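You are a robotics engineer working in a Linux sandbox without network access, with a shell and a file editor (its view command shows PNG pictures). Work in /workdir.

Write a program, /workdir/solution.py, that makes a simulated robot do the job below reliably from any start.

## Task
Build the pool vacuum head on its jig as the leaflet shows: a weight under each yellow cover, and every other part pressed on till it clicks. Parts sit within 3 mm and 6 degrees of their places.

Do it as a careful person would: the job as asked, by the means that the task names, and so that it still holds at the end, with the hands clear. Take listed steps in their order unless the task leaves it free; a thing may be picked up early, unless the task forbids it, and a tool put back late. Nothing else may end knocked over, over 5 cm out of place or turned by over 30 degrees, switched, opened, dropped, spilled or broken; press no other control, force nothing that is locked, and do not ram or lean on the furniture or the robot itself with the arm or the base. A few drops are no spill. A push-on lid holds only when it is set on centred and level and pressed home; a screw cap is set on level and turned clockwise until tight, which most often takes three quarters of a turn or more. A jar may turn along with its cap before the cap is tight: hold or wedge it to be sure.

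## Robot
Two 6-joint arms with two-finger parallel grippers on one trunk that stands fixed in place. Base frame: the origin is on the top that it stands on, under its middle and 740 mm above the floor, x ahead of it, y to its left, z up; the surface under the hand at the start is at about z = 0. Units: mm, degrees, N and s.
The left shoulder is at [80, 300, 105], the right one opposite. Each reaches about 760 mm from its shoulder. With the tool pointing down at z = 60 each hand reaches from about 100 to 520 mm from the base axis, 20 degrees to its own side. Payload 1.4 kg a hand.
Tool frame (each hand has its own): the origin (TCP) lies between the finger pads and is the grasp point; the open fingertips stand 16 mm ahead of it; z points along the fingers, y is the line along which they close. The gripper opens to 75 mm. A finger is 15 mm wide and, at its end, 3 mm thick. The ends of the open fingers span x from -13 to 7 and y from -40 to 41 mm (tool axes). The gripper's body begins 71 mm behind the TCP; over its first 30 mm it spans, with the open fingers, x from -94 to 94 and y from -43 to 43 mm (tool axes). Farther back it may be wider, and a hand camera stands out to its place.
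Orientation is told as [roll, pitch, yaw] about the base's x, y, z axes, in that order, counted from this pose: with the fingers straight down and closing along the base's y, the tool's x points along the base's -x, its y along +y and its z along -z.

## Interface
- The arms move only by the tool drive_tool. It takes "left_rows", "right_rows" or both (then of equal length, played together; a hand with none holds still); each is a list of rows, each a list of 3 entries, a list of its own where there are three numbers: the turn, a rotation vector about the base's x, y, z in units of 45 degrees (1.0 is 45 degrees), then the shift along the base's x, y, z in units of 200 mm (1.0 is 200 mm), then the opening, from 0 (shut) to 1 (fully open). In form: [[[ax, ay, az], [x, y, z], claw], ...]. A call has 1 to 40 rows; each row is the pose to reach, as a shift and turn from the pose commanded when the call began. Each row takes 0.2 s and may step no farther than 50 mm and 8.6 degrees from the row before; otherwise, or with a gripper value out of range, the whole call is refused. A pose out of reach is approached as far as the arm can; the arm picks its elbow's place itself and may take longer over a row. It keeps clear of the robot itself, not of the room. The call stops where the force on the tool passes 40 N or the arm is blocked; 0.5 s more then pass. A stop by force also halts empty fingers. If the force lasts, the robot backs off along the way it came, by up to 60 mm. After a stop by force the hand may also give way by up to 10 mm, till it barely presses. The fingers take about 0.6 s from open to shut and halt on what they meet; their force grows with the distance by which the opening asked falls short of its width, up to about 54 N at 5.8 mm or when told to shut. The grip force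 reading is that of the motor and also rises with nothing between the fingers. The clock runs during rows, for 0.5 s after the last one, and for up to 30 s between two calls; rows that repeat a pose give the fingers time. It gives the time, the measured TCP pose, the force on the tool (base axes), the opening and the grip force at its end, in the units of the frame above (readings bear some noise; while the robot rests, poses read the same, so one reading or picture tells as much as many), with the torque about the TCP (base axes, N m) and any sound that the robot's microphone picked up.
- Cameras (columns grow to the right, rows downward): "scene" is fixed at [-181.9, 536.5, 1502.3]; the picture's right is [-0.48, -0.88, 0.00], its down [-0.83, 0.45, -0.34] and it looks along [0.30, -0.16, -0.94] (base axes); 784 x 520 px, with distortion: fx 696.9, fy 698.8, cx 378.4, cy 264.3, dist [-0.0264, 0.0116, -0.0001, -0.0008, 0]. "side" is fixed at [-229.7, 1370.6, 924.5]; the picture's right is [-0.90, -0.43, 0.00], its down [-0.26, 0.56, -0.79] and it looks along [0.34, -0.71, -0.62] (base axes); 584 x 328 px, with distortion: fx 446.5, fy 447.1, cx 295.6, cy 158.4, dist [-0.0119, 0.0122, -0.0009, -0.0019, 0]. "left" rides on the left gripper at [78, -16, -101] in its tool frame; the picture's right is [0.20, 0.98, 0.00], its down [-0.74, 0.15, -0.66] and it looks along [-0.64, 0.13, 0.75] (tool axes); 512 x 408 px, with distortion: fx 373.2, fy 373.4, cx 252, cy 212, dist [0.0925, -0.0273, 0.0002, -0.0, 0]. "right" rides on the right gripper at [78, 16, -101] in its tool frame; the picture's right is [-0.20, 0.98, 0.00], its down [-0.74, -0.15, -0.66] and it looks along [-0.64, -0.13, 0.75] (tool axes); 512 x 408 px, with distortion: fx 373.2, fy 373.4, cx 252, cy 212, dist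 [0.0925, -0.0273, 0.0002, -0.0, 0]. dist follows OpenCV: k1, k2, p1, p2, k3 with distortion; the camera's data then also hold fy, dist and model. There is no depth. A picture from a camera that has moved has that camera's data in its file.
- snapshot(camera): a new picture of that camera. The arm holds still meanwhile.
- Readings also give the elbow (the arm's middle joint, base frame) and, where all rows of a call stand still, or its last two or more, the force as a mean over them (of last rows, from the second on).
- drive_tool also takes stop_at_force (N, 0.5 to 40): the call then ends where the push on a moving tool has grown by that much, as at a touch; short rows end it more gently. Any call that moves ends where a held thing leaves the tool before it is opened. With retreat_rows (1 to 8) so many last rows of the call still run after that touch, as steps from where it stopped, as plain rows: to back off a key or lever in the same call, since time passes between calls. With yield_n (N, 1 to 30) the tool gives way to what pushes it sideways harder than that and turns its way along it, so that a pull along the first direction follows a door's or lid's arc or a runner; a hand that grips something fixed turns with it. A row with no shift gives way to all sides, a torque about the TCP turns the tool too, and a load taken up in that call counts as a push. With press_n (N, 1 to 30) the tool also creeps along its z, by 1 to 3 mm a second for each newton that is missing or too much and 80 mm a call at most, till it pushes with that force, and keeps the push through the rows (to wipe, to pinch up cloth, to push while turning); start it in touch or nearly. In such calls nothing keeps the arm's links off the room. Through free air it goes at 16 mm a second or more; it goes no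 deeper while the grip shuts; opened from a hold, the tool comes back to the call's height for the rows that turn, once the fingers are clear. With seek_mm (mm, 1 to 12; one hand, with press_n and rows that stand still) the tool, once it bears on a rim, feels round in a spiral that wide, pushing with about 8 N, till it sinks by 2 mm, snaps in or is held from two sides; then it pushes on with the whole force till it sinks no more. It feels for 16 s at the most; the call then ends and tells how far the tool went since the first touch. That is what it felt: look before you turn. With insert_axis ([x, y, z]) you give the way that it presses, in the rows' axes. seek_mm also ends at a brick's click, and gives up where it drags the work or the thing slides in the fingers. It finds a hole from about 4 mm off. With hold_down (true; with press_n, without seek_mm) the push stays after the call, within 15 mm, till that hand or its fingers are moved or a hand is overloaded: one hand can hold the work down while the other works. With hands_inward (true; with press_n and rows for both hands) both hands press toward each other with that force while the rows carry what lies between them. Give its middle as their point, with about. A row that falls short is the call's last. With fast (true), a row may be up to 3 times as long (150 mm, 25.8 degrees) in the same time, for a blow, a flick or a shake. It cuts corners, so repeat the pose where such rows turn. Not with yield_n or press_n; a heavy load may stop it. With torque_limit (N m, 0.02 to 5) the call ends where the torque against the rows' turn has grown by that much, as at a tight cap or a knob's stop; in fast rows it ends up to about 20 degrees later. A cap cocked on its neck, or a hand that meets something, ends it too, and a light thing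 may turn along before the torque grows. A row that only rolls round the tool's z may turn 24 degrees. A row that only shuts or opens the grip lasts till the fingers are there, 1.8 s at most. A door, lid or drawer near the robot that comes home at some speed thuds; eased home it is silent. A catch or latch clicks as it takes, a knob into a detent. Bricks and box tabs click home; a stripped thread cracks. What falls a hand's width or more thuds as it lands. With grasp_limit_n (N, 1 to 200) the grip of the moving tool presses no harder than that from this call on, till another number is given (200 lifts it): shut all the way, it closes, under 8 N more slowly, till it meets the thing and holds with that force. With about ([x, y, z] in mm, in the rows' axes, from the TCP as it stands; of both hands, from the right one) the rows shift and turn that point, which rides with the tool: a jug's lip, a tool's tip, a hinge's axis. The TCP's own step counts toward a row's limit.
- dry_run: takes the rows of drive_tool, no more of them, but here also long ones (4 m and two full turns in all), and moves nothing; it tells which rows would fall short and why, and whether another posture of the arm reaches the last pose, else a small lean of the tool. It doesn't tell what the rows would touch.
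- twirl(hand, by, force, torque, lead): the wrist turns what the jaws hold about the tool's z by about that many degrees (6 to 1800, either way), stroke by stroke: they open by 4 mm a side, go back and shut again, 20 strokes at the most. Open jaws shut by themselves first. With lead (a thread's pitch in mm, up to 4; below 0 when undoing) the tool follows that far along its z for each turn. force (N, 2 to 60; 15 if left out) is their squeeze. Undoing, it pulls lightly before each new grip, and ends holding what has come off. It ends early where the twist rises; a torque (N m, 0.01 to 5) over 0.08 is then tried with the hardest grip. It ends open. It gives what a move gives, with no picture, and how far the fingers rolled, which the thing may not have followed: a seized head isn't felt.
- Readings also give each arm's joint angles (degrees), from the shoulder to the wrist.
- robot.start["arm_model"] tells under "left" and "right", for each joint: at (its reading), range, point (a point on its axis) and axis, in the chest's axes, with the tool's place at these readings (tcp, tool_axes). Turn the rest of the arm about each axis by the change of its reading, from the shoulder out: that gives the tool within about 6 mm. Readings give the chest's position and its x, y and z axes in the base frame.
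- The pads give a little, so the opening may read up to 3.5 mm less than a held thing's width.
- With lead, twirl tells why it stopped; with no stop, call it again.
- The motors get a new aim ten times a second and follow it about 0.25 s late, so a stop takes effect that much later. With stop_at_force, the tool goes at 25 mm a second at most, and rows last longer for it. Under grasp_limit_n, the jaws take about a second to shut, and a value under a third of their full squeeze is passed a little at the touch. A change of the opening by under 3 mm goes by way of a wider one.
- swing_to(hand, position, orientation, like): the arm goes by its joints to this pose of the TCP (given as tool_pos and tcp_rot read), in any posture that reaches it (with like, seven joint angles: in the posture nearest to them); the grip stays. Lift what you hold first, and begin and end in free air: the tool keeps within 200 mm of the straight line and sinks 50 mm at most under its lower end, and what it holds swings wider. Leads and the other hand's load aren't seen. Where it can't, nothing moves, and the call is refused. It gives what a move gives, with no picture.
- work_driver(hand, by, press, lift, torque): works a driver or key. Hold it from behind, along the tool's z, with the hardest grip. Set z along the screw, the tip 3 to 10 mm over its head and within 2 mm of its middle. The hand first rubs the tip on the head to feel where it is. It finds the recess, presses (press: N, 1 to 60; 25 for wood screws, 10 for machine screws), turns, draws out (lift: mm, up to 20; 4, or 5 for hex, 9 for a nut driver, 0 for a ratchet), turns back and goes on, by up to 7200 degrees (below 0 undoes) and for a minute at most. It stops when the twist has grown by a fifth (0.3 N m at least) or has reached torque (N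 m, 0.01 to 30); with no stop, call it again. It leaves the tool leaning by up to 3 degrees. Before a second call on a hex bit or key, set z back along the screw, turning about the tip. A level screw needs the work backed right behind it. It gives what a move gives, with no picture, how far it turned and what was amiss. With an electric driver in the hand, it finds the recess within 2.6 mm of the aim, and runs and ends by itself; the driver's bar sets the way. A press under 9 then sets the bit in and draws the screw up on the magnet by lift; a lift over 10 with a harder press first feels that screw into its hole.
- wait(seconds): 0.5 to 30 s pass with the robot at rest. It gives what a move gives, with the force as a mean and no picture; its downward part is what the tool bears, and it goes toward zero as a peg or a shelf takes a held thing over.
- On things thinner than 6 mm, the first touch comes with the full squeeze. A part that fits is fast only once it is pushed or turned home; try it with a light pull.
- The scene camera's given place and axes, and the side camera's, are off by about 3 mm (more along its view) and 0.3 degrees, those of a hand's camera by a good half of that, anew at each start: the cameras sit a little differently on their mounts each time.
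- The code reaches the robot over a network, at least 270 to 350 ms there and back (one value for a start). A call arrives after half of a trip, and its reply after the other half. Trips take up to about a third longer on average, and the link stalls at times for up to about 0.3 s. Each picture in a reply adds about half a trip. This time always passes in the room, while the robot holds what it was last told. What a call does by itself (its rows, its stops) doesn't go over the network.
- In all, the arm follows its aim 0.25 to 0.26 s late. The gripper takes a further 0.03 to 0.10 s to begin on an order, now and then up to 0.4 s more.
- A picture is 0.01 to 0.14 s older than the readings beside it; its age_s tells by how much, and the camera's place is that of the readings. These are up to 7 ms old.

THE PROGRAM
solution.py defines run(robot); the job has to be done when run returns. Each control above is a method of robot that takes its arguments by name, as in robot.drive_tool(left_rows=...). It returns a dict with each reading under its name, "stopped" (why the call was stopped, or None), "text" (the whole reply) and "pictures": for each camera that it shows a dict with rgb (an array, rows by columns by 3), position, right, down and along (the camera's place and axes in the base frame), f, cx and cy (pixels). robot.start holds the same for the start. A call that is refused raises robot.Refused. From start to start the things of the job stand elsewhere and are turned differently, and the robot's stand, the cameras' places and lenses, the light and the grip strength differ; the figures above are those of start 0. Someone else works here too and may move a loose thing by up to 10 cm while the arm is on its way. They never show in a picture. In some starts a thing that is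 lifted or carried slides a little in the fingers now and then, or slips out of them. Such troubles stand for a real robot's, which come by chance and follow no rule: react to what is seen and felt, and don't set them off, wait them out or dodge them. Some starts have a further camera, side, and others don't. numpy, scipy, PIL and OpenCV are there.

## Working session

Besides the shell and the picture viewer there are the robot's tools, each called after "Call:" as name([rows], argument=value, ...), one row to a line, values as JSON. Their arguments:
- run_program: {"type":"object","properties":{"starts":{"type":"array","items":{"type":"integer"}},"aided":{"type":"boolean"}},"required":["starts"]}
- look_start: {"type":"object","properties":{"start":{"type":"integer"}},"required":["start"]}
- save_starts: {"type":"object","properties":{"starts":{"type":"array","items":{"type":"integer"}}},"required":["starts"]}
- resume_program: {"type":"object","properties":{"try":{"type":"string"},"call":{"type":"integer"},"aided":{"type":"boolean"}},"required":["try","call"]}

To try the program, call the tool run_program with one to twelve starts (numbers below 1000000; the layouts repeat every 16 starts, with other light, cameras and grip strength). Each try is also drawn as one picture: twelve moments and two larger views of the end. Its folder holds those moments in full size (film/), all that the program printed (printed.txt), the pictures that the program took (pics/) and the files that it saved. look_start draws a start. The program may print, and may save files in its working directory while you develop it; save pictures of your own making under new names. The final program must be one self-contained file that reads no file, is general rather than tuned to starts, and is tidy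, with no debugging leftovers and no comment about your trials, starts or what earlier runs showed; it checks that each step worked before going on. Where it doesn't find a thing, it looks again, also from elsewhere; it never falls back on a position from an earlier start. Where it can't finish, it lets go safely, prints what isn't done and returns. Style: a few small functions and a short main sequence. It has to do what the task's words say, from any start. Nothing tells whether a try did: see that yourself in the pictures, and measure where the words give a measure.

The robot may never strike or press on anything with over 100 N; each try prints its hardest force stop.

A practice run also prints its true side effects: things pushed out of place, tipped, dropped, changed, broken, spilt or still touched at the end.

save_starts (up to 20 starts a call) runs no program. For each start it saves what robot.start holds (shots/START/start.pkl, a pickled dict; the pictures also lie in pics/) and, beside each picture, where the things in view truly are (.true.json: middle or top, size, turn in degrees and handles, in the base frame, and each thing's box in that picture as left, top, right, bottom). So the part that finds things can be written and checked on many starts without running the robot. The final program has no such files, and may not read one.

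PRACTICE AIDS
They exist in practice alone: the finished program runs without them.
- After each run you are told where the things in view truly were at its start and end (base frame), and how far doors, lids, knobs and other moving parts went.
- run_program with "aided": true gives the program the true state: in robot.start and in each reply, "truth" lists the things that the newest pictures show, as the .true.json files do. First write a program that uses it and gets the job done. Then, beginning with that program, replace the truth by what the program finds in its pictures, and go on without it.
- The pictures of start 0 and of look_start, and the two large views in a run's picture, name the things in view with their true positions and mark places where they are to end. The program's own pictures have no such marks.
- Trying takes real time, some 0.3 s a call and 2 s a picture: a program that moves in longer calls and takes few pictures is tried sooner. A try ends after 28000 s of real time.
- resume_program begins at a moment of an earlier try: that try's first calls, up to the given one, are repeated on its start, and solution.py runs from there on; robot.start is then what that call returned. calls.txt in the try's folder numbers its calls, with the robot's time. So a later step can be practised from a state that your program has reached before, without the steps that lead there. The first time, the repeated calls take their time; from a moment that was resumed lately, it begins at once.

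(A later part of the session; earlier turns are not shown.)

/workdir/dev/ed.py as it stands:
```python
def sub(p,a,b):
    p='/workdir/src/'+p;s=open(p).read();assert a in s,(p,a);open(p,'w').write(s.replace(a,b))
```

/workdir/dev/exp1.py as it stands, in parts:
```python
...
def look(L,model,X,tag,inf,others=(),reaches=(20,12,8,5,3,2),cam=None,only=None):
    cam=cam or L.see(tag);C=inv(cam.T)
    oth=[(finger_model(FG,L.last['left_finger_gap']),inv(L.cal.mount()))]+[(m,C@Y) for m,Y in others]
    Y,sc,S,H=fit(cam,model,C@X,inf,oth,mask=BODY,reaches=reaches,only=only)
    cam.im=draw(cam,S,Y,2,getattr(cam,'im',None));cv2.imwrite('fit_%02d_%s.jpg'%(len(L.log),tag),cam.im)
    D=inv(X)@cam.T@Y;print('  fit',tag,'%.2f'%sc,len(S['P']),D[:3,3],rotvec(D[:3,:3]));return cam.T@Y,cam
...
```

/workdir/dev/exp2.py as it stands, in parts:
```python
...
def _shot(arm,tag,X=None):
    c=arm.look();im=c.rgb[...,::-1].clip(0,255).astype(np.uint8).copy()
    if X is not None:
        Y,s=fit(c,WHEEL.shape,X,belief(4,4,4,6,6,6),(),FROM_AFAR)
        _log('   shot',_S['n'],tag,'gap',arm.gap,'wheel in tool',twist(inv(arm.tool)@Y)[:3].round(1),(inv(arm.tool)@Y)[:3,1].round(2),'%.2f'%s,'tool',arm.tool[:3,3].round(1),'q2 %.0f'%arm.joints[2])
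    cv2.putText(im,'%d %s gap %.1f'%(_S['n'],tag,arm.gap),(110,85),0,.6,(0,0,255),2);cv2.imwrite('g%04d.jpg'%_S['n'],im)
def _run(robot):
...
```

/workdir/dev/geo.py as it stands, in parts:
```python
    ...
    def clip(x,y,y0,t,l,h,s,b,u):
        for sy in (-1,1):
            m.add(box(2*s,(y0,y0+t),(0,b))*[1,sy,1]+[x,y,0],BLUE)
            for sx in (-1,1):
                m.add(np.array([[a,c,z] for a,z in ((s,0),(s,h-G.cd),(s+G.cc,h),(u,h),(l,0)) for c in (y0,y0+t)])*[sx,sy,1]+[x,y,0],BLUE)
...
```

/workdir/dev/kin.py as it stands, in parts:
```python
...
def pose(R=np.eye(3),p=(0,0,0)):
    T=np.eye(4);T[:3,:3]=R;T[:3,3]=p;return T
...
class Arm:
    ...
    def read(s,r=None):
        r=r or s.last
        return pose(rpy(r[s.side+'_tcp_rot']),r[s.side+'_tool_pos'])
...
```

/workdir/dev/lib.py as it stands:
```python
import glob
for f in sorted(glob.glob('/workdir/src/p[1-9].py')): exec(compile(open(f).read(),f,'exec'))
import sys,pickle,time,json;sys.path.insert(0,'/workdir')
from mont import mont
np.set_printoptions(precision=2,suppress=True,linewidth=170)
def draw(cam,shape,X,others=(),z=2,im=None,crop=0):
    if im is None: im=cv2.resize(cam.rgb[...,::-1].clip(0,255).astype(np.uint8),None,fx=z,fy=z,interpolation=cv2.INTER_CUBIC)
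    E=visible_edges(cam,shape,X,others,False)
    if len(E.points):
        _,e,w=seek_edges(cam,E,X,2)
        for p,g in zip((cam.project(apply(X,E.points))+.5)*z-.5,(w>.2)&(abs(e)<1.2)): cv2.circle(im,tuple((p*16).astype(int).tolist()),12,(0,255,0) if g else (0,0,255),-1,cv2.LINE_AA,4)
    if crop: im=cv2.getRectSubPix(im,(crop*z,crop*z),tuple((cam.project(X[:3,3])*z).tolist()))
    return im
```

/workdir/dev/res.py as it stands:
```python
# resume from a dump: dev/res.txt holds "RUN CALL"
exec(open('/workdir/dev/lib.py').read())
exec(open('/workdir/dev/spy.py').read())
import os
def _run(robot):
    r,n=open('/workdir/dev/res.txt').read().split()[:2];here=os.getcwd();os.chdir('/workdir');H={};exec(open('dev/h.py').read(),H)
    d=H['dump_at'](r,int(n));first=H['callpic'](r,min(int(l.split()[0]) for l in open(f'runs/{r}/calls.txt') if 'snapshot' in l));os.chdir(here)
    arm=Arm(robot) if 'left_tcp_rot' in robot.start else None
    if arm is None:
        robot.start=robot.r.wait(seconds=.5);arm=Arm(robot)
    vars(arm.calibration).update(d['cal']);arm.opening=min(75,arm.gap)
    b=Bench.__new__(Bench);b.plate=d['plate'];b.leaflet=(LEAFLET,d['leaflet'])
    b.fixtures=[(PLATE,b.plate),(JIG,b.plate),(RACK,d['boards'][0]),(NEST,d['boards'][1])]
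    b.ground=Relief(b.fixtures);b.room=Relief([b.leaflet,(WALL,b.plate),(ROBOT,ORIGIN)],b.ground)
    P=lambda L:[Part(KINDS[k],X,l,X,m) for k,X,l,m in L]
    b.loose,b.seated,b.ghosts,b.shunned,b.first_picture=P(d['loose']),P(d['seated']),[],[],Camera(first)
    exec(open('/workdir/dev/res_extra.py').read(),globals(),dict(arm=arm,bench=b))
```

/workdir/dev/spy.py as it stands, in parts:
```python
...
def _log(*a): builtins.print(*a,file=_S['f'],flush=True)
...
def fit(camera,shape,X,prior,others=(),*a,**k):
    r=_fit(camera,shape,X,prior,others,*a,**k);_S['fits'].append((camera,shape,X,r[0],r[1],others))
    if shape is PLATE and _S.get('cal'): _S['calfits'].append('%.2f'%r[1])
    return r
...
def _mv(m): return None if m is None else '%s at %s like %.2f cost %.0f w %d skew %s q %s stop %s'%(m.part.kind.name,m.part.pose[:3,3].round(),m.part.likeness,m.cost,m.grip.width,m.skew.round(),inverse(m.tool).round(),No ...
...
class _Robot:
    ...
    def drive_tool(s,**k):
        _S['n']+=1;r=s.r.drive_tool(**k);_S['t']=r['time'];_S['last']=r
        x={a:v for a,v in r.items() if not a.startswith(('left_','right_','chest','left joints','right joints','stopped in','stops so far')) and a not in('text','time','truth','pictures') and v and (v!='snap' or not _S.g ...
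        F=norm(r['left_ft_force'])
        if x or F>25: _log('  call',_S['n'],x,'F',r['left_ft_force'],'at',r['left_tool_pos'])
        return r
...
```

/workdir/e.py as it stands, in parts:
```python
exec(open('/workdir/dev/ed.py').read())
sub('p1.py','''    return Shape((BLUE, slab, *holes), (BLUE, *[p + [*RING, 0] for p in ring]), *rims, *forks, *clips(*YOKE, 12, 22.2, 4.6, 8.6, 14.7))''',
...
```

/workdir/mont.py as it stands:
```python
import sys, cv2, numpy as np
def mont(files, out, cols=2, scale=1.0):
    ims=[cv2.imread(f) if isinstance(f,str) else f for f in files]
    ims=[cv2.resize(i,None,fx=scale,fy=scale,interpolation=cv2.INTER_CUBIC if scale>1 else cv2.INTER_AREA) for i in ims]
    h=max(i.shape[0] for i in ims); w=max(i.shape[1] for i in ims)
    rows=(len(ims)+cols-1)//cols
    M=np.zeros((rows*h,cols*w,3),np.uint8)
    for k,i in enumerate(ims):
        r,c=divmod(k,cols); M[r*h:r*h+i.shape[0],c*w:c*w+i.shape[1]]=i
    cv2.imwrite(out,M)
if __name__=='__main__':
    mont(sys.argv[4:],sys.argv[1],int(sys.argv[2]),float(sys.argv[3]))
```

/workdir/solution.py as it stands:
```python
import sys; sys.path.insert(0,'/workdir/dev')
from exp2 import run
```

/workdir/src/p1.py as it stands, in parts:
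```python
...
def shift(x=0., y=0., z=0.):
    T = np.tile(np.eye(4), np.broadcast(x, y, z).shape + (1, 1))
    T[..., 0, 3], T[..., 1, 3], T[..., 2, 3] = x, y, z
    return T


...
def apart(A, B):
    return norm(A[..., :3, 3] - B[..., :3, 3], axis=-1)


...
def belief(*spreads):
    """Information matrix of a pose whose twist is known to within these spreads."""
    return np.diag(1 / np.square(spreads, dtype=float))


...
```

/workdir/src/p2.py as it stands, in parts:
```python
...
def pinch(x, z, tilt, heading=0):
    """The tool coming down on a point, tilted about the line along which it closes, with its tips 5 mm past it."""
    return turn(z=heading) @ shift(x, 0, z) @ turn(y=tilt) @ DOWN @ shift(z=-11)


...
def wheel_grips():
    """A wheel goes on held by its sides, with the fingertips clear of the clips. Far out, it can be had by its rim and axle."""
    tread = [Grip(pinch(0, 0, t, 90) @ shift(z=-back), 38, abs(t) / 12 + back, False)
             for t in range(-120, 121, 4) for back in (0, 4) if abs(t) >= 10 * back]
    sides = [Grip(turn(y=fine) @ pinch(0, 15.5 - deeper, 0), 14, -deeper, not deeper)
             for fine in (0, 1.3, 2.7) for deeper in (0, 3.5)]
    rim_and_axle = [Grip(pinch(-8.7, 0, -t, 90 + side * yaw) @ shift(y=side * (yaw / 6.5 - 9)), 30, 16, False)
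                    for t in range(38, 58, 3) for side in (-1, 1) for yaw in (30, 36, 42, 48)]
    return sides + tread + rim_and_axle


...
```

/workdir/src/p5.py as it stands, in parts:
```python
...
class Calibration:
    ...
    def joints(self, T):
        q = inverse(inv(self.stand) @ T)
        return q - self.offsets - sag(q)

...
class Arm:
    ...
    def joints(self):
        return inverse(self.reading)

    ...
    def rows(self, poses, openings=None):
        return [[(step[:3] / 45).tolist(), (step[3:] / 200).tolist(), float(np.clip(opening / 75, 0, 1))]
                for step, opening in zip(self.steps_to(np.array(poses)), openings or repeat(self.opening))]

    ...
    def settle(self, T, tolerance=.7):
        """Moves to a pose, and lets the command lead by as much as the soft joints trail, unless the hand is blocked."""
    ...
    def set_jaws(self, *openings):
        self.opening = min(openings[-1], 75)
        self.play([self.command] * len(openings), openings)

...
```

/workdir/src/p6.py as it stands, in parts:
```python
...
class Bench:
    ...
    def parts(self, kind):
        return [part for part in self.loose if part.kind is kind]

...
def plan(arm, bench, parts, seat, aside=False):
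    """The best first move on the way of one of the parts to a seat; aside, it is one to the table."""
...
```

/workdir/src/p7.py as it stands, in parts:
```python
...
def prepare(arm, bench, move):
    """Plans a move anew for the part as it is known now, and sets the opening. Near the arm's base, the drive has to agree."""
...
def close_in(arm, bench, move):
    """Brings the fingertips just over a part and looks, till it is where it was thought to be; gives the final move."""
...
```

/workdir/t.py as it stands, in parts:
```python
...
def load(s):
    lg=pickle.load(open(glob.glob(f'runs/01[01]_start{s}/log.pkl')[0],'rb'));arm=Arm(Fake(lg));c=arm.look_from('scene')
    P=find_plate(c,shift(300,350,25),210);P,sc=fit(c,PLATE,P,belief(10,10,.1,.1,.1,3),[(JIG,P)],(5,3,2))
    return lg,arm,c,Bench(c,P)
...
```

Call:
run_program(starts=[3201,3217,3233,3249])

```text
start 3201: the program ran to its end; ended at 380 s after 184 calls; force stops 0; side effects: none; picture: runs/035_start3201/film.png
truly, at the start (base frame, mm): steel weight middle [345.0, 104.0, 7.0], turned -78.0 degrees; steel weight middle [444.0, 87.0, 7.0], turned 134.0 degrees; steel weight middle [593.0, -37.0, 7.0], turned -98.0 degrees; steel weight middle [207.0, 47.0, 7.0], turned 53.0 degrees; vacuum wheel middle [625.0, 711.0, 18.0], turned 72.0 degrees; vacuum wheel middle [360.0, 683.0, 27.0], turned 105.0 degrees; vacuum wheel middle [490.0, 818.0, 18.0], turned -71.0 degrees; vacuum wheel middle [372.0, 584.0, 18.0], turned 158.0 degrees; vacuum wheel middle [213.0, 610.0, 18.0], turned -125.0 degrees; vacuum wheel middle [641.0, 647.0, 18.0], turned -1.0 degrees; vacuum wheel middle [391.0, 826.0, 18.0], turned 148.0 degrees; vacuum wheel middle [478.0, 477.0, 18.0],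 turned -104.0 degrees; weight cover middle [364.0, -46.0, 9.0], turned -28.0 degrees; weight cover middle [470.0, 190.0, 9.0], turned -93.0 degrees; weight cover middle [469.0, 317.0, 9.0], turned 167.0 degrees; weight cover middle [451.0, -43.0, 9.0], turned -91.0 degrees
truly, at the end (base frame, mm): steel weight middle [345.0, 104.0, 7.0], turned -78.0 degrees; steel weight middle [444.0, 87.0, 7.0], turned 134.0 degrees; steel weight middle [593.0, -37.0, 7.0], turned -98.0 degrees; steel weight middle [207.0, 47.0, 7.0], turned 53.0 degrees; vacuum wheel middle [634.0, 742.0, 14.0], turned -123.0 degrees; vacuum wheel middle [360.0, 683.0, 27.0], turned 105.0 degrees; vacuum wheel middle [490.0, 818.0, 18.0], turned -71.0 degrees; vacuum wheel middle [372.0, 584.0, 18.0], turned 158.0 degrees; vacuum wheel middle [213.0, 610.0, 18.0], turned -125.0 degrees; vacuum wheel middle [72.0, 530.0, 18.0], turned 40.0 degrees; vacuum wheel middle [391.0, 826.0, 18.0], turned 148.0 degrees; vacuum wheel middle [130.0, 577.0, 18.0], turned -30.0 degrees; weight cover middle [364.0, -46.0, 9.0], turned -28.0 degrees; weight cover middle [470.0, 190.0, 9.0], turned -93.0 degrees; weight cover middle [469.0, 317.0, 9.0], turned 167.0 degrees; weight cover middle [451.0, -43.0, 9.0], turned -91.0 degrees

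start 3217: the program crashed; ended at 82 s after 31 calls; force stops 0; side effects: none; picture: runs/035_start3217/film.png
truly, at the start (base frame, mm): steel weight middle [345.0, 104.0, 7.0], turned -78.0 degrees; steel weight middle [444.0, 87.0, 7.0], turned 134.0 degrees; steel weight middle [593.0, -37.0, 7.0], turned -98.0 degrees; steel weight middle [207.0, 47.0, 7.0], turned 53.0 degrees; vacuum wheel middle [625.0, 711.0, 18.0], turned 72.0 degrees; vacuum wheel middle [360.0, 683.0, 27.0], turned 105.0 degrees; vacuum wheel middle [490.0, 818.0, 18.0], turned -71.0 degrees; vacuum wheel middle [372.0, 584.0, 18.0], turned 158.0 degrees; vacuum wheel middle [213.0, 610.0, 18.0], turned -125.0 degrees; vacuum wheel middle [641.0, 647.0, 18.0], turned -1.0 degrees; vacuum wheel middle [391.0, 826.0, 18.0], turned 148.0 degrees; vacuum wheel middle [478.0, 477.0, 18.0], turned -104.0 degrees; weight cover middle [364.0, -46.0, 9.0], turned -28.0 degrees; weight cover middle [470.0, 190.0, 9.0], turned -93.0 degrees; weight cover middle [469.0, 317.0, 9.0], turned 167.0 degrees; weight cover middle [451.0, -43.0, 9.0], turned -91.0 degrees
truly, at the end (base frame, mm): steel weight middle [345.0, 104.0, 7.0], turned -78.0 degrees; steel weight middle [444.0, 87.0, 7.0], turned 134.0 degrees; steel weight middle [593.0, -37.0, 7.0], turned -98.0 degrees; steel weight middle [207.0, 47.0, 7.0], turned 53.0 degrees; vacuum wheel middle [625.0, 711.0, 18.0], turned 72.0 degrees; vacuum wheel middle [360.0, 683.0, 27.0], turned 105.0 degrees; vacuum wheel middle [490.0, 818.0, 18.0], turned -71.0 degrees; vacuum wheel middle [372.0, 584.0, 18.0], turned 158.0 degrees; vacuum wheel middle [213.0, 610.0, 18.0], turned -125.0 degrees; vacuum wheel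 middle [641.0, 647.0, 18.0], turned -1.0 degrees; vacuum wheel middle [391.0, 826.0, 18.0], turned 148.0 degrees; vacuum wheel middle [478.0, 477.0, 18.0], turned -104.0 degrees; weight cover middle [364.0, -46.0, 9.0], turned -28.0 degrees; weight cover middle [470.0, 190.0, 9.0], turned -93.0 degrees; weight cover middle [469.0, 317.0, 9.0], turned 167.0 degrees; weight cover middle [451.0, -43.0, 9.0], turned -91.0 degrees
Traceback (most recent call last):
  File "<string>", line 83, in run
  File "/workdir/dev/exp2.py", line 12, in _run
    m=pick(arm,bench,plan(arm,bench,[h],bench.plate@shift(*HANDLE.seats[0]),aside=True));put_down(arm,bench,[m.stop])
                                                                                         ~~~~~~~~^^^^^^^^^^^^^^^^^^^^
  File "<string>", line 11, in g
  File "/workdir/src/p7.py", line 309, in put_down
    hover(arm, bench, landing(arm, bench, poses))
    ~~~~~^^^^^^^^^^^^^^^^^^^^^^^^^^^^^^^^^^^^^^^^
  File "/workdir/src/p7.py", line 205, in hover
    travel(arm, bench, raised(arm.calibration.joints(tool), HOVER))
    ~~~~~~^^^^^^^^^^^^^^^^^^^^^^^^^^^^^^^^^^^^^^^^^^^^^^^^^^^^^^^^^
  File "/workdir/src/p6.py", line 260, in travel
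    arm.follow(way[1:])
    ~~~~~~~~~~^^^^^^^^^
  File "/workdir/src/p5.py", line 197, in follow
    self.play(path[[*np.searchsorted(rows, marks), count - 1]])
    ~~~~~~~~~^^^^^^^^^^^^^^^^^^^^^^^^^^^^^^^^^^^^^^^^^^^^^^^^^^
  File "/workdir/src/p5.py", line 184, in play
    raise Setback(trouble)
exp2.Setback: the handle slipped out

start 3233: the program crashed; ended at 255 s after 123 calls; force stops 0; side effects: none; picture: runs/035_start3233/film.png
truly, at the start (base frame, mm): steel weight middle [345.0, 104.0, 7.0], turned -78.0 degrees; steel weight middle [444.0, 87.0, 7.0], turned 134.0 degrees; steel weight middle [593.0, -37.0, 7.0], turned -98.0 degrees; steel weight middle [207.0, 47.0, 7.0], turned 53.0 degrees; vacuum wheel middle [625.0, 711.0, 18.0], turned 72.0 degrees; vacuum wheel middle [360.0, 683.0, 27.0], turned 105.0 degrees; vacuum wheel middle [490.0, 818.0, 18.0], turned -71.0 degrees; vacuum wheel middle [372.0, 584.0, 18.0], turned 158.0 degrees; vacuum wheel middle [213.0, 610.0, 18.0], turned -125.0 degrees; vacuum wheel middle [641.0, 647.0, 18.0], turned -1.0 degrees; vacuum wheel middle [391.0, 826.0, 18.0], turned 148.0 degrees; vacuum wheel middle [478.0, 477.0, 18.0], turned -104.0 degrees; weight cover middle [364.0, -46.0, 9.0], turned -28.0 degrees; weight cover middle [470.0, 190.0, 9.0], turned -93.0 degrees; weight cover middle [469.0, 317.0, 9.0], turned 167.0 degrees; weight cover middle [451.0, -43.0, 9.0], turned -91.0 degrees
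truly, at the end (base frame, mm): steel weight middle [345.0, 104.0, 7.0], turned -78.0 degrees; steel weight middle [444.0, 87.0, 7.0], turned 134.0 degrees; steel weight middle [593.0, -37.0, 7.0], turned -98.0 degrees; steel weight middle [207.0, 47.0, 7.0], turned 53.0 degrees; vacuum wheel middle [636.0, 745.0, 14.0], turned -112.0 degrees; vacuum wheel middle [360.0, 683.0, 27.0], turned 105.0 degrees; vacuum wheel middle [490.0, 818.0, 18.0], turned -71.0 degrees; vacuum wheel middle [372.0, 584.0, 18.0], turned 158.0 degrees; vacuum wheel middle [213.0, 610.0, 18.0], turned -125.0 degrees; vacuum wheel middle [295.0, 31.0, 18.0], turned -3.0 degrees; vacuum wheel middle [391.0, 826.0, 18.0], turned 148.0 degrees; vacuum wheel middle [147.0, 505.0, 18.0], turned -29.0 degrees; weight cover middle [364.0, -46.0, 9.0], turned -28.0 degrees; weight cover middle [470.0, 190.0, 9.0], turned -93.0 degrees; weight cover middle [469.0, 317.0, 9.0], turned 167.0 degrees; weight cover middle [451.0, -43.0, 9.0], turned -91.0 degrees
Traceback (most recent call last):
  File "<string>", line 83, in run
  File "/workdir/dev/exp2.py", line 21, in _run
    move=close_in(arm,bench,prepare(arm,bench,move));_log('final',_mv(move)[:100],'opening',arm.opening,'grip',(inv(move.tool)@part.pose)[:3,3].round(1),(inv(move.tool)@part.pose)[:3,1].round(2))
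                            ~~~~~~~^^^^^^^^^^^^^^^^
  File "/workdir/src/p7.py", line 225, in prepare
    raise Setback(f'the {move.part.kind.name} cannot be taken as it lies')
exp2.Setback: the wheel cannot be taken as it lies

start 3249: the program ran to its end; ended at 370 s after 176 calls; force stops 0; side effects: none; picture: runs/035_start3249/film.png
truly, at the start (base frame, mm): steel weight middle [345.0, 104.0, 7.0], turned -78.0 degrees; steel weight middle [444.0, 87.0, 7.0], turned 134.0 degrees; steel weight middle [593.0, -37.0, 7.0], turned -98.0 degrees; steel weight middle [207.0, 47.0, 7.0], turned 53.0 degrees; vacuum wheel middle [625.0, 711.0, 18.0], turned 72.0 degrees; vacuum wheel middle [360.0, 683.0, 27.0], turned 105.0 degrees; vacuum wheel middle [490.0, 818.0, 18.0], turned -71.0 degrees; vacuum wheel middle [372.0, 584.0, 18.0], turned 158.0 degrees; vacuum wheel middle [213.0, 610.0, 18.0], turned -125.0 degrees; vacuum wheel middle [641.0, 647.0, 18.0], turned -1.0 degrees; vacuum wheel middle [391.0, 826.0, 18.0], turned 148.0 degrees; vacuum wheel middle [478.0, 477.0, 18.0], turned -104.0 degrees; weight cover middle [364.0, -46.0, 9.0], turned -28.0 degrees; weight cover middle [470.0, 190.0, 9.0], turned -93.0 degrees; weight cover middle [469.0, 317.0, 9.0], turned 167.0 degrees; weight cover middle [451.0, -43.0, 9.0], turned -91.0 degrees
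truly, at the end (base frame, mm): steel weight middle [345.0, 104.0, 7.0], turned -78.0 degrees; steel weight middle [444.0, 87.0, 7.0], turned 134.0 degrees; steel weight middle [593.0, -37.0, 7.0], turned -98.0 degrees; steel weight middle [207.0, 47.0, 7.0], turned 53.0 degrees; vacuum wheel middle [627.0, 713.0, 18.0], turned 79.0 degrees; vacuum wheel middle [360.0, 683.0, 27.0], turned 105.0 degrees; vacuum wheel middle [490.0, 818.0, 18.0], turned -71.0 degrees; vacuum wheel middle [372.0, 584.0, 18.0], turned 158.0 degrees; vacuum wheel middle [213.0, 610.0, 18.0], turned -125.0 degrees; vacuum wheel middle [282.0, -11.0, 19.0], turned -3.0 degrees; vacuum wheel middle [391.0, 826.0, 18.0], turned 148.0 degrees; vacuum wheel middle [127.0, 594.0, 18.0], turned -59.0 degrees; weight cover middle [364.0, -46.0, 9.0], turned -28.0 degrees; weight cover middle [470.0, 190.0, 9.0], turned -93.0 degrees; weight cover middle [469.0, 317.0, 9.0], turned 167.0 degrees; weight cover middle [451.0, -43.0, 9.0], turned -91.0 degrees
```

```bash
cd /workdir; for d in runs/035*; do echo $d; sed -n '/^final/,$p' $d/out.txt | grep -v "inspected\|^plan\|^dump\|m_whe" | cut -c1-200; done
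```

```text
runs/035_start3201
final wheel at [619. 713.  17.] like 0.69 cost 61 w 30 skew [ 0. -0. 16.] q [-40.  66.  42.  18.  80.  12. opening 46.0 grip [-5.4 -3.9 16.9] [ 0.54 -0.54 -0.64]
miss [ 0.17 -0.19 -1.07] ['2.9', '1.1']
   shot 116 down gap 45.8 wheel in tool [-5.9 -2.3 17.7] [ 0.54 -0.54 -0.64] 0.82 tool [601.7 706.9  21.5] q2 33
   shot 118 shut gap 27.5 wheel in tool [-7.7 -3.  18. ] [ 0.54 -0.58 -0.61] 0.80 tool [602.1 706.4  20.9] q2 34
   shot 120 open gap 50.2 wheel in tool [-7.3 -3.2 17.9] [ 0.54 -0.58 -0.61] 0.83 tool [602.2 706.6  21.1] q2 33
final wheel at [620. 714.  17.] like 0.69 cost 53 w 30 skew [ 0. -0.  0.] q [-39.  65.  44.  17.  84.   9. opening 54.0 grip [-5.2 -3.5 17.9] [ 0.49 -0.59 -0.65]
miss [-0.36 -0.21  0.66] ['1.0', '-2.4', '-0.7']
   shot 133 down gap 54.2 wheel in tool [-5.8 -4.1 17.6] [ 0.48 -0.59 -0.65] 0.83 tool [603.3 706.7  22.1] q2 36
   shot 135 shut gap 27.8 wheel in tool [-6.  -2.8 18.5] [ 0.45 -0.59 -0.67] 0.79 tool [603.8 706.6  22.9] q2 34
   shot 137 open gap 49.8 wheel in tool [-5.8 -3.5 17.8] [ 0.49 -0.59 -0.64] 0.82 tool [603.3 706.6  22.4] q2 34
  look x2 moved 1.3 0.3
final wheel at [619. 715.  17.] like 0.69 cost 54 w 30 skew [ 0. -0.  0.] q [-39.  64.  44.  17.  85.  10. opening 54.0 grip [-5.2 -3.5 17.9] [ 0.49 -0.59 -0.65]
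miss [0.34 0.06 0.04] ['1.5', '-0.0']
   shot 156 down gap 53.9 wheel in tool [-5.7 -4.1 18.7] [ 0.49 -0.59 -0.65] 0.81 tool [602.  706.4  22.4] q2 36
   shot 158 shut gap 28.0 wheel in tool [-8.6 -3.  18.5] [ 0.4  -0.59 -0.7 ] 0.76 tool [602.7 706.8  21. ] q2 36
   shot 160 open gap 49.8 wheel in tool [-7.1 -3.8 17.5] [ 0.49 -0.58 -0.65] 0.83 tool [602.5 707.1  20.9] q2 36
  look x2 moved 1.8 0.3
final wheel at [619. 715.  17.] like 0.69 cost 58 w 30 skew [ 0. -0.  8.] q [-40.  64.  48.  13.  81.  14. opening 42.0 grip [-5.4 -3.7 17.3] [ 0.53 -0.56 -0.63]
miss [-0.57 -0.04 -0.44] ['0.2', '1.5', '1.1', '0.4']
  look x2 moved 1.6 0.1
   shot 182 down gap 42.2 wheel in tool [-6.5 -4.4 17. ] [ 0.54 -0.55 -0.63] 0.80 tool [603.  706.8  19.9] q2 40
   shot 184 shut gap 0.0 wheel in tool [-9.5 -3.7 15.2] [ 0.56 -0.52 -0.65] 0.15 tool [602.5 707.1  19.7] q2 40
real 13:28:37 13:36:03
runs/035_start3217
runs/035_start3233
final wheel at [622. 717.  17.] like 0.70 cost 68 w 30 skew [ 0. -0. 16.] q [-40.  68.  38.  20.  79.  12. opening 46.0 grip [-5.4 -3.8 16.9] [ 0.54 -0.54 -0.64]
miss [-0.25  0.55 -0.  ] ['0.0']
   shot 115 down gap 46.0 wheel in tool [-5.7 -2.4 16.9] [ 0.55 -0.54 -0.64] 0.77 tool [605.7 710.   21.9] q2 31
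   shot 117 shut gap 27.7 wheel in tool [-7.  -2.9 18.5] [ 0.48 -0.61 -0.63] 0.80 tool [606.4 710.6  22.5] q2 31
   shot 119 open gap 49.9 wheel in tool [-6.7 -5.1 15.2] [ 0.52 -0.52 -0.67] 0.15 tool [606.7 710.5  22.8] q2 31
Traceback (most recent call last):
  File "<string>", line 83, in run
  File "/workdir/dev/exp2.py", line 21, in _run
    move=close_in(arm,bench,prepare(arm,bench,move));_log('final',_mv(move)[:100],'opening',arm.opening,'grip',(inv(move.tool)@part.pose)[:3,3].round(1),(inv(move.tool)@part.pose)[:3,1].round(2))
                            ~~~~~~~^^^^^^^^^^^^^^^^
  File "/workdir/src/p7.py", line 225, in prepare
    raise Setback(f'the {move.part.kind.name} cannot be taken as it lies')
exp2.Setback: the wheel cannot be taken as it lies

real 13:28:38 13:34:01
runs/035_start3249
final wheel at [624. 710.  16.] like 0.71 cost 51 w 30 skew [ 0. -0.  0.] q [-37.  66.  40.  20.  91.   8. opening 54.0 grip [-4.9 -4.4 18.2] [ 0.48 -0.5  -0.72]
miss [-0.81  0.23 -0.37] ['2.3', '-0.0', '-0.1', '-3.1', '0.4']
   shot 115 down gap 54.1 wheel in tool [-5.3 -3.2 18.6] [ 0.48 -0.5  -0.72] 0.79 tool [608.2 702.4  23.5] q2 31
   shot 117 shut gap 27.7 wheel in tool [-7.2 -3.1 20. ] [ 0.45 -0.57 -0.68] 0.75 tool [607.7 701.9  23. ] q2 33
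   shot 119 open gap 49.7 wheel in tool [-6.7 -3.2 20.2] [ 0.45 -0.58 -0.68] 0.81 tool [607.6 702.2  23.1] q2 33
final wheel at [626. 710.  16.] like 0.71 cost 50 w 30 skew [ 0. -0.  0.] q [-38.  65.  43.  18.  85.  13. opening 54.0 grip [-5.6 -3.5 17.7] [ 0.52 -0.59 -0.62]
miss [-0.21 -0.48 -0.61] ['3.1', '0.6']
   shot 132 down gap 54.0 wheel in tool [-5.  -3.9 18.5] [ 0.51 -0.58 -0.63] 0.82 tool [609.6 702.8  22.1] q2 34
   shot 134 shut gap 27.4 wheel in tool [-8.4 -3.  17.7] [ 0.5  -0.58 -0.65] 0.78 tool [610.  702.4  20.8] q2 35
   shot 136 open gap 50.2 wheel in tool [-8.6 -3.5 17.8] [ 0.51 -0.59 -0.62] 0.83 tool [609.3 701.9  19.6] q2 36
final wheel at [626. 711.  16.] like 0.71 cost 51 w 30 skew [ 0. -0.  0.] q [-37.  67.  39.  20.  88.  11. opening 54.0 grip [-5.2 -3.5 17.9] [ 0.49 -0.59 -0.65]
miss [-0.28 -0.02  0.61] ['2.8', '-1.7', '-2.6', '-0.6']
   shot 149 down gap 54.0 wheel in tool [-6.2 -3.8 17.8] [ 0.48 -0.59 -0.65] 0.82 tool [610.4 703.   21.8] q2 31
   shot 151 shut gap 27.9 wheel in tool [-6.9 -2.8 18.2] [ 0.46 -0.61 -0.65] 0.77 tool [611.  702.4  22.4] q2 29
   shot 153 open gap 50.5 wheel in tool [-4.7 -2.6 18.8] [ 0.48 -0.61 -0.64] 0.82 tool [611.  702.4  23.5] q2 29
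final wheel at [626. 711.  16.] like 0.71 cost 55 w 30 skew [ 0. -0. -8.] q [-39.  66.  43.  17.  83.  14. opening 42.0 grip [-6.1 -3.2 17.9] [ 0.54 -0.61 -0.58]
miss [-0.48 -0.2  -2.32] ['3.6', '-1.2', '-0.1', '-1.4', '2.3']
   shot 170 down gap 42.0 wheel in tool [-4.4 -3.1 19.5] [ 0.52 -0.61 -0.6 ] 0.80 tool [609.4 703.1  23.3] q2 35
   shot 172 shut gap 27.5 wheel in tool [-5.3 -2.8 19.4] [ 0.51 -0.61 -0.61] 0.77 tool [609.9 703.1  23.2] q2 34
   shot 174 open gap 49.8 wheel in tool [-4.7 -3.  19.4] [ 0.53 -0.6  -0.6 ] 0.82 tool [609.7 703.2  23.4] q2 34
real 13:28:37 13:35:59
```

```bash
cd /workdir; python -c "
import glob,cv2
from mont import mont
F=[f'runs/035_start3201/g{n:04d}.jpg' for n in (116,118,156,158,182,184)]+[f'runs/035_start3233/g{n:04d}.jpg' for n in (115,117,119)]
ims=[cv2.resize(cv2.imread(f)[65:265,150:370],None,fx=2,fy=2) for f in F]
mont(ims,'v/a.png',3,1)"
```

```text
(no output)
```

View /workdir/v/a.png

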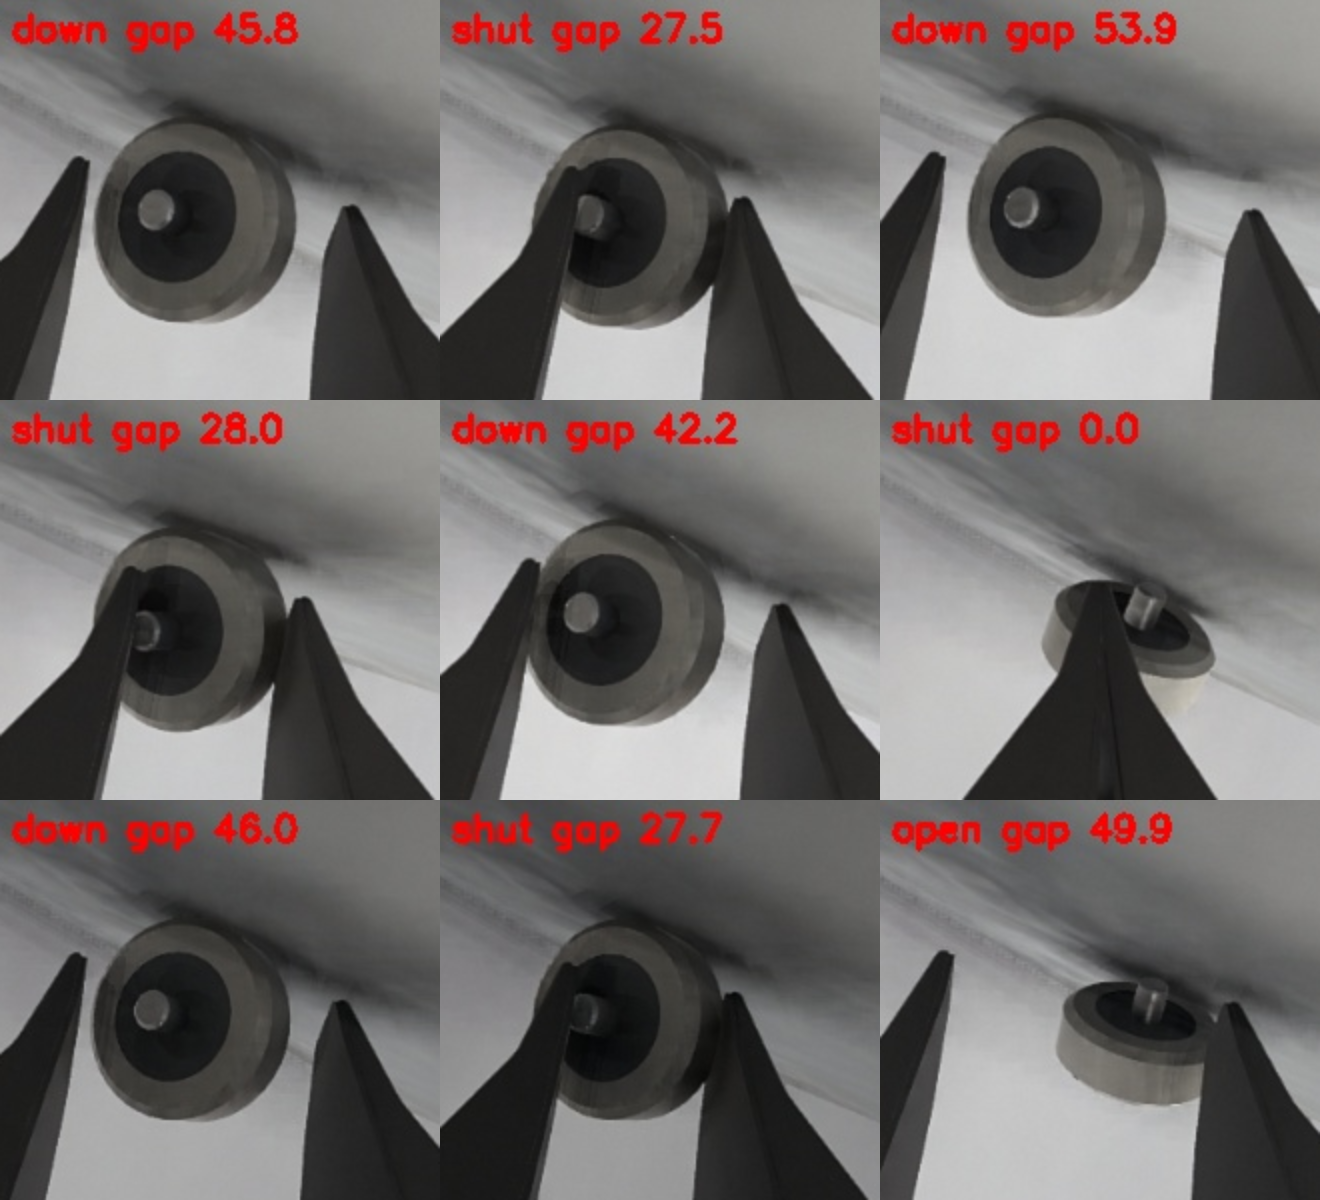

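```bash
cd /workdir; ls runs/035_start3201/b*.pkl runs/035_start3249/b*.pkl; cat > dev/res_extra.py <<'EOF'
import json
P=json.load(open('/workdir/dev/res.json'))
def _shot(arm,tag,X=None):
    c=arm.look();im=c.rgb[...,::-1].clip(0,255).astype(np.uint8).copy()
    Y,s=fit(c,WHEEL.shape,X,belief(4,4,4,6,6,6),(),FROM_AFAR);W=inv(arm.tool)@Y
    _log('   shot',_S['n'],tag,'gap',arm.gap,'F',_S['last']['left_grip_force'],W[:3,3].round(1),W[:3,1].round(2),'%.2f'%s,'tipface %.1f'%(([-1.8,-14,16]-W[:3,3])@W[:3,1]*np.sign(W[0,1])-7),'q2 %.0f'%arm.joints[2])
    cv2.putText(im,'%d %s gap %.1f'%(_S['n'],tag,arm.gap),(110,85),0,.6,(0,0,255),2);cv2.imwrite('g%04d.jpg'%_S['n'],im);return s
part=min(bench.parts(WHEEL),key=lambda p:apart(p.pose,shift(625,711)))
move=plan(arm,bench,[part],bench.plate@shift(*WHEEL.seats[-1]),aside=True)
arm.robot.drive_tool(left_rows=arm.rows([arm.command]),grasp_limit_n=P['limit'])
for d in P['depths']:
    move=close_in(arm,bench,prepare(arm,bench,move));_log('depth',d,_mv(move)[:100],'opening',arm.opening)
    a=part.pose[:3,1]*[1,1,0];a*=np.sign(a[1])
    arm.settle(shift(*a*d)@move.tool);_shot(arm,'down',part.pose)
    arm.set_jaws(*np.arange(arm.opening - 4, move.grip.width - 4, -4), 0);_shot(arm,'shut',part.pose)
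    if arm.gap<20: break
    arm.set_jaws(arm.gap-1,arm.gap+3,50)
    if _shot(arm,'open',part.pose)<.4: break
    arm.move(shift(z=HOVER)@arm.tool)
EOF
sed -i "s/exec(open('\/workdir\/dev\/res_extra.py').read(),globals(),dict(arm=arm,bench=b))/globals().update(arm=arm,bench=b);exec(open('\/workdir\/dev\/res_extra.py').read(),globals())/" dev/res.py; tail -1 dev/res.py
echo '{"limit":10,"depths":[-2,-3,-1,0,0,1,1,2,2,3,3]}' > dev/res.json
printf "import sys; sys.path.insert(0,'/workdir/dev')\nfrom res import run\n" > solution.py
```

```text
runs/035_start3201/b0105.pkl
runs/035_start3201/b0124.pkl
runs/035_start3201/b0142.pkl
runs/035_start3201/b0165.pkl
runs/035_start3249/b0102.pkl
runs/035_start3249/b0123.pkl
runs/035_start3249/b0140.pkl
runs/035_start3249/b0157.pkl
    globals().update(arm=arm,bench=b);exec(open('/workdir/dev/res_extra.py').read(),globals())
```

```bash
cd /workdir; echo "035_start3201 165" > dev/res.txt
```

```text
(no output)
```

Call:
resume_program(try="035_start3201", call=165)

```text
start 3201: the program ran to its end; ended at 427 s after 52 calls; force stops 0; side effects: none; picture: runs/036_start3201/film.png
truly, at the start (base frame, mm): steel weight middle [345.0, 104.0, 7.0], turned -78.0 degrees; steel weight middle [444.0, 87.0, 7.0], turned 134.0 degrees; steel weight middle [593.0, -37.0, 7.0], turned -98.0 degrees; steel weight middle [207.0, 47.0, 7.0], turned 53.0 degrees; vacuum wheel middle [625.0, 711.0, 18.0], turned 72.0 degrees; vacuum wheel middle [360.0, 683.0, 27.0], turned 105.0 degrees; vacuum wheel middle [490.0, 818.0, 18.0], turned -71.0 degrees; vacuum wheel middle [372.0, 584.0, 18.0], turned 158.0 degrees; vacuum wheel middle [213.0, 610.0, 18.0], turned -125.0 degrees; vacuum wheel middle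 [641.0, 647.0, 18.0], turned -1.0 degrees; vacuum wheel middle [391.0, 826.0, 18.0], turned 148.0 degrees; vacuum wheel middle [478.0, 477.0, 18.0], turned -104.0 degrees; weight cover middle [364.0, -46.0, 9.0], turned -28.0 degrees; weight cover middle [470.0, 190.0, 9.0], turned -93.0 degrees; weight cover middle [469.0, 317.0, 9.0], turned 167.0 degrees; weight cover middle [451.0, -43.0, 9.0], turned -91.0 degrees
truly, at the end (base frame, mm): steel weight middle [345.0, 104.0, 7.0], turned -78.0 degrees; steel weight middle [444.0, 87.0, 7.0], turned 134.0 degrees; steel weight middle [593.0, -37.0, 7.0], turned -98.0 degrees; steel weight middle [207.0, 47.0, 7.0], turned 53.0 degrees; vacuum wheel middle [634.0, 751.0, 14.0], turned -97.0 degrees; vacuum wheel middle [360.0, 683.0, 27.0], turned 105.0 degrees; vacuum wheel middle [490.0, 818.0, 18.0], turned -71.0 degrees; vacuum wheel middle [372.0, 584.0, 18.0], turned 158.0 degrees; vacuum wheel middle [213.0, 610.0, 18.0], turned -125.0 degrees; vacuum wheel middle [72.0, 530.0, 18.0], turned 40.0 degrees; vacuum wheel middle [391.0, 826.0, 18.0], turned 148.0 degrees; vacuum wheel middle [130.0, 577.0, 18.0], turned -30.0 degrees; weight cover middle [364.0, -46.0, 9.0], turned -28.0 degrees; weight cover middle [470.0, 190.0, 9.0], turned -93.0 degrees; weight cover middle [469.0, 317.0, 9.0], turned 167.0 degrees; weight cover middle [451.0, -43.0, 9.0], turned -91.0 degrees
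```

```bash
cd /workdir; d=$(ls -d runs/* | tail -1); grep -v "m_whe\|look x" $d/out.txt | cut -c1-170
```

```text
depth -2 wheel at [619. 716.  17.] like 0.69 cost 58 w 30 skew [ 0. -0.  8.] q [-40.  64.  47.  14.  81.  14. opening 42.0
   shot 18 down gap 41.7 F 0.1 [-6.8 -4.6 18.1] [ 0.54 -0.55 -0.63] 0.78 tipface 2.2 q2 40
   shot 20 shut gap 28.3 F 8.6 [-7.8 -3.5 17.9] [ 0.54 -0.53 -0.66] 0.80 tipface 3.0 q2 40
   shot 22 open gap 50.2 F 0.0 [-7.3 -1.7 17.8] [ 0.54 -0.53 -0.65] 0.79 tipface 3.7 q2 40
depth -3 wheel at [619. 716.  17.] like 0.69 cost 53 w 30 skew [ 0. -0.  8.] q [-40.  64.  47.  14.  81.  11. opening 58.0
   shot 32 down gap 58.3 F 0.0 [-6.3 -3.1 19.9] [ 0.51 -0.56 -0.66] 0.80 tipface 3.9 q2 41
   shot 34 shut gap 28.3 F 14.3 [-8.1 -3.3 19.8] [ 0.52 -0.55 -0.66] 0.79 tipface 4.6 q2 41
   shot 36 open gap 50.2 F 0.0 [-6.8 -3.  20.4] [ 0.51 -0.55 -0.66] 0.82 tipface 4.5 q2 41
depth -1 wheel at [619. 717.  17.] like 0.69 cost 65 w 30 skew [ 0. -0. 16.] q [-40.  66.  42.  18.  80.  13. opening 46.0
   shot 48 down gap 46.5 F 0.0 [-6.9 -5.5 17.1] [ 0.55 -0.53 -0.64] 0.77 tipface 1.1 q2 33
   shot 50 shut gap 28.1 F 13.6 [-7.3 -3.5 18.5] [ 0.48 -0.54 -0.7 ] 0.80 tipface 3.0 q2 33
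   shot 52 open gap 49.9 F 0.1 [-5.  -5.9 16. ] [ 0.59 -0.48 -0.65] 0.10 tipface -1.2 q2 33
real 13:43:09 13:44:53
```

```bash
cd /workdir; python - <<'EOF'
exec(open('/workdir/dev/ed.py').read())
sub('p2.py',"pinch(-8.7, 0, -t, 90 + side * yaw) @ shift(y=side * (yaw / 6.5 - 9))","pinch(-10.4, 0, -t, 90 + side * yaw) @ shift(y=side * (yaw / 6.5 - 7))")
EOF
echo '{"limit":200,"depths":[0,0,0,0,0,0,-2,-2,-3,1.5,1.5]}' > dev/res.json
```

```text
(no output)
```

Call:
resume_program(try="035_start3201", call=165)

```text
start 3201: the program ran to its end; ended at 585 s after 165 calls; force stops 0; side effects: none; picture: runs/037_start3201/film.png
truly, at the start (base frame, mm): steel weight middle [345.0, 104.0, 7.0], turned -78.0 degrees; steel weight middle [444.0, 87.0, 7.0], turned 134.0 degrees; steel weight middle [593.0, -37.0, 7.0], turned -98.0 degrees; steel weight middle [207.0, 47.0, 7.0], turned 53.0 degrees; vacuum wheel middle [625.0, 711.0, 18.0], turned 72.0 degrees; vacuum wheel middle [360.0, 683.0, 27.0], turned 105.0 degrees; vacuum wheel middle [490.0, 818.0, 18.0], turned -71.0 degrees; vacuum wheel middle [372.0, 584.0, 18.0], turned 158.0 degrees; vacuum wheel middle [213.0, 610.0, 18.0], turned -125.0 degrees; vacuum wheel middle [641.0, 647.0, 18.0], turned -1.0 degrees; vacuum wheel middle [391.0, 826.0, 18.0], turned 148.0 degrees; vacuum wheel middle [478.0, 477.0, 18.0], turned -104.0 degrees; weight cover middle [364.0, -46.0, 9.0], turned -28.0 degrees; weight cover middle [470.0, 190.0, 9.0], turned -93.0 degrees; weight cover middle [469.0, 317.0, 9.0], turned 167.0 degrees; weight cover middle [451.0, -43.0, 9.0], turned -91.0 degrees
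truly, at the end (base frame, mm): steel weight middle [345.0, 104.0, 7.0], turned -78.0 degrees; steel weight middle [444.0, 87.0, 7.0], turned 134.0 degrees; steel weight middle [593.0, -37.0, 7.0], turned -98.0 degrees; steel weight middle [207.0, 47.0, 7.0], turned 53.0 degrees; vacuum wheel middle [656.0, 733.0, 14.0], turned -173.0 degrees; vacuum wheel middle [360.0, 683.0, 27.0], turned 105.0 degrees; vacuum wheel middle [490.0, 818.0, 18.0], turned -71.0 degrees; vacuum wheel middle [372.0, 584.0, 18.0], turned 158.0 degrees; vacuum wheel middle [213.0, 610.0, 18.0], turned -125.0 degrees; vacuum wheel middle [72.0, 530.0, 18.0], turned 40.0 degrees; vacuum wheel middle [391.0, 826.0, 18.0], turned 148.0 degrees; vacuum wheel middle [130.0, 577.0, 18.0], turned -30.0 degrees; weight cover middle [364.0, -46.0, 9.0], turned -28.0 degrees; weight cover middle [470.0, 190.0, 9.0], turned -93.0 degrees; weight cover middle [469.0, 317.0, 9.0], turned 167.0 degrees; weight cover middle [451.0, -43.0, 9.0], turned -91.0 degrees
```

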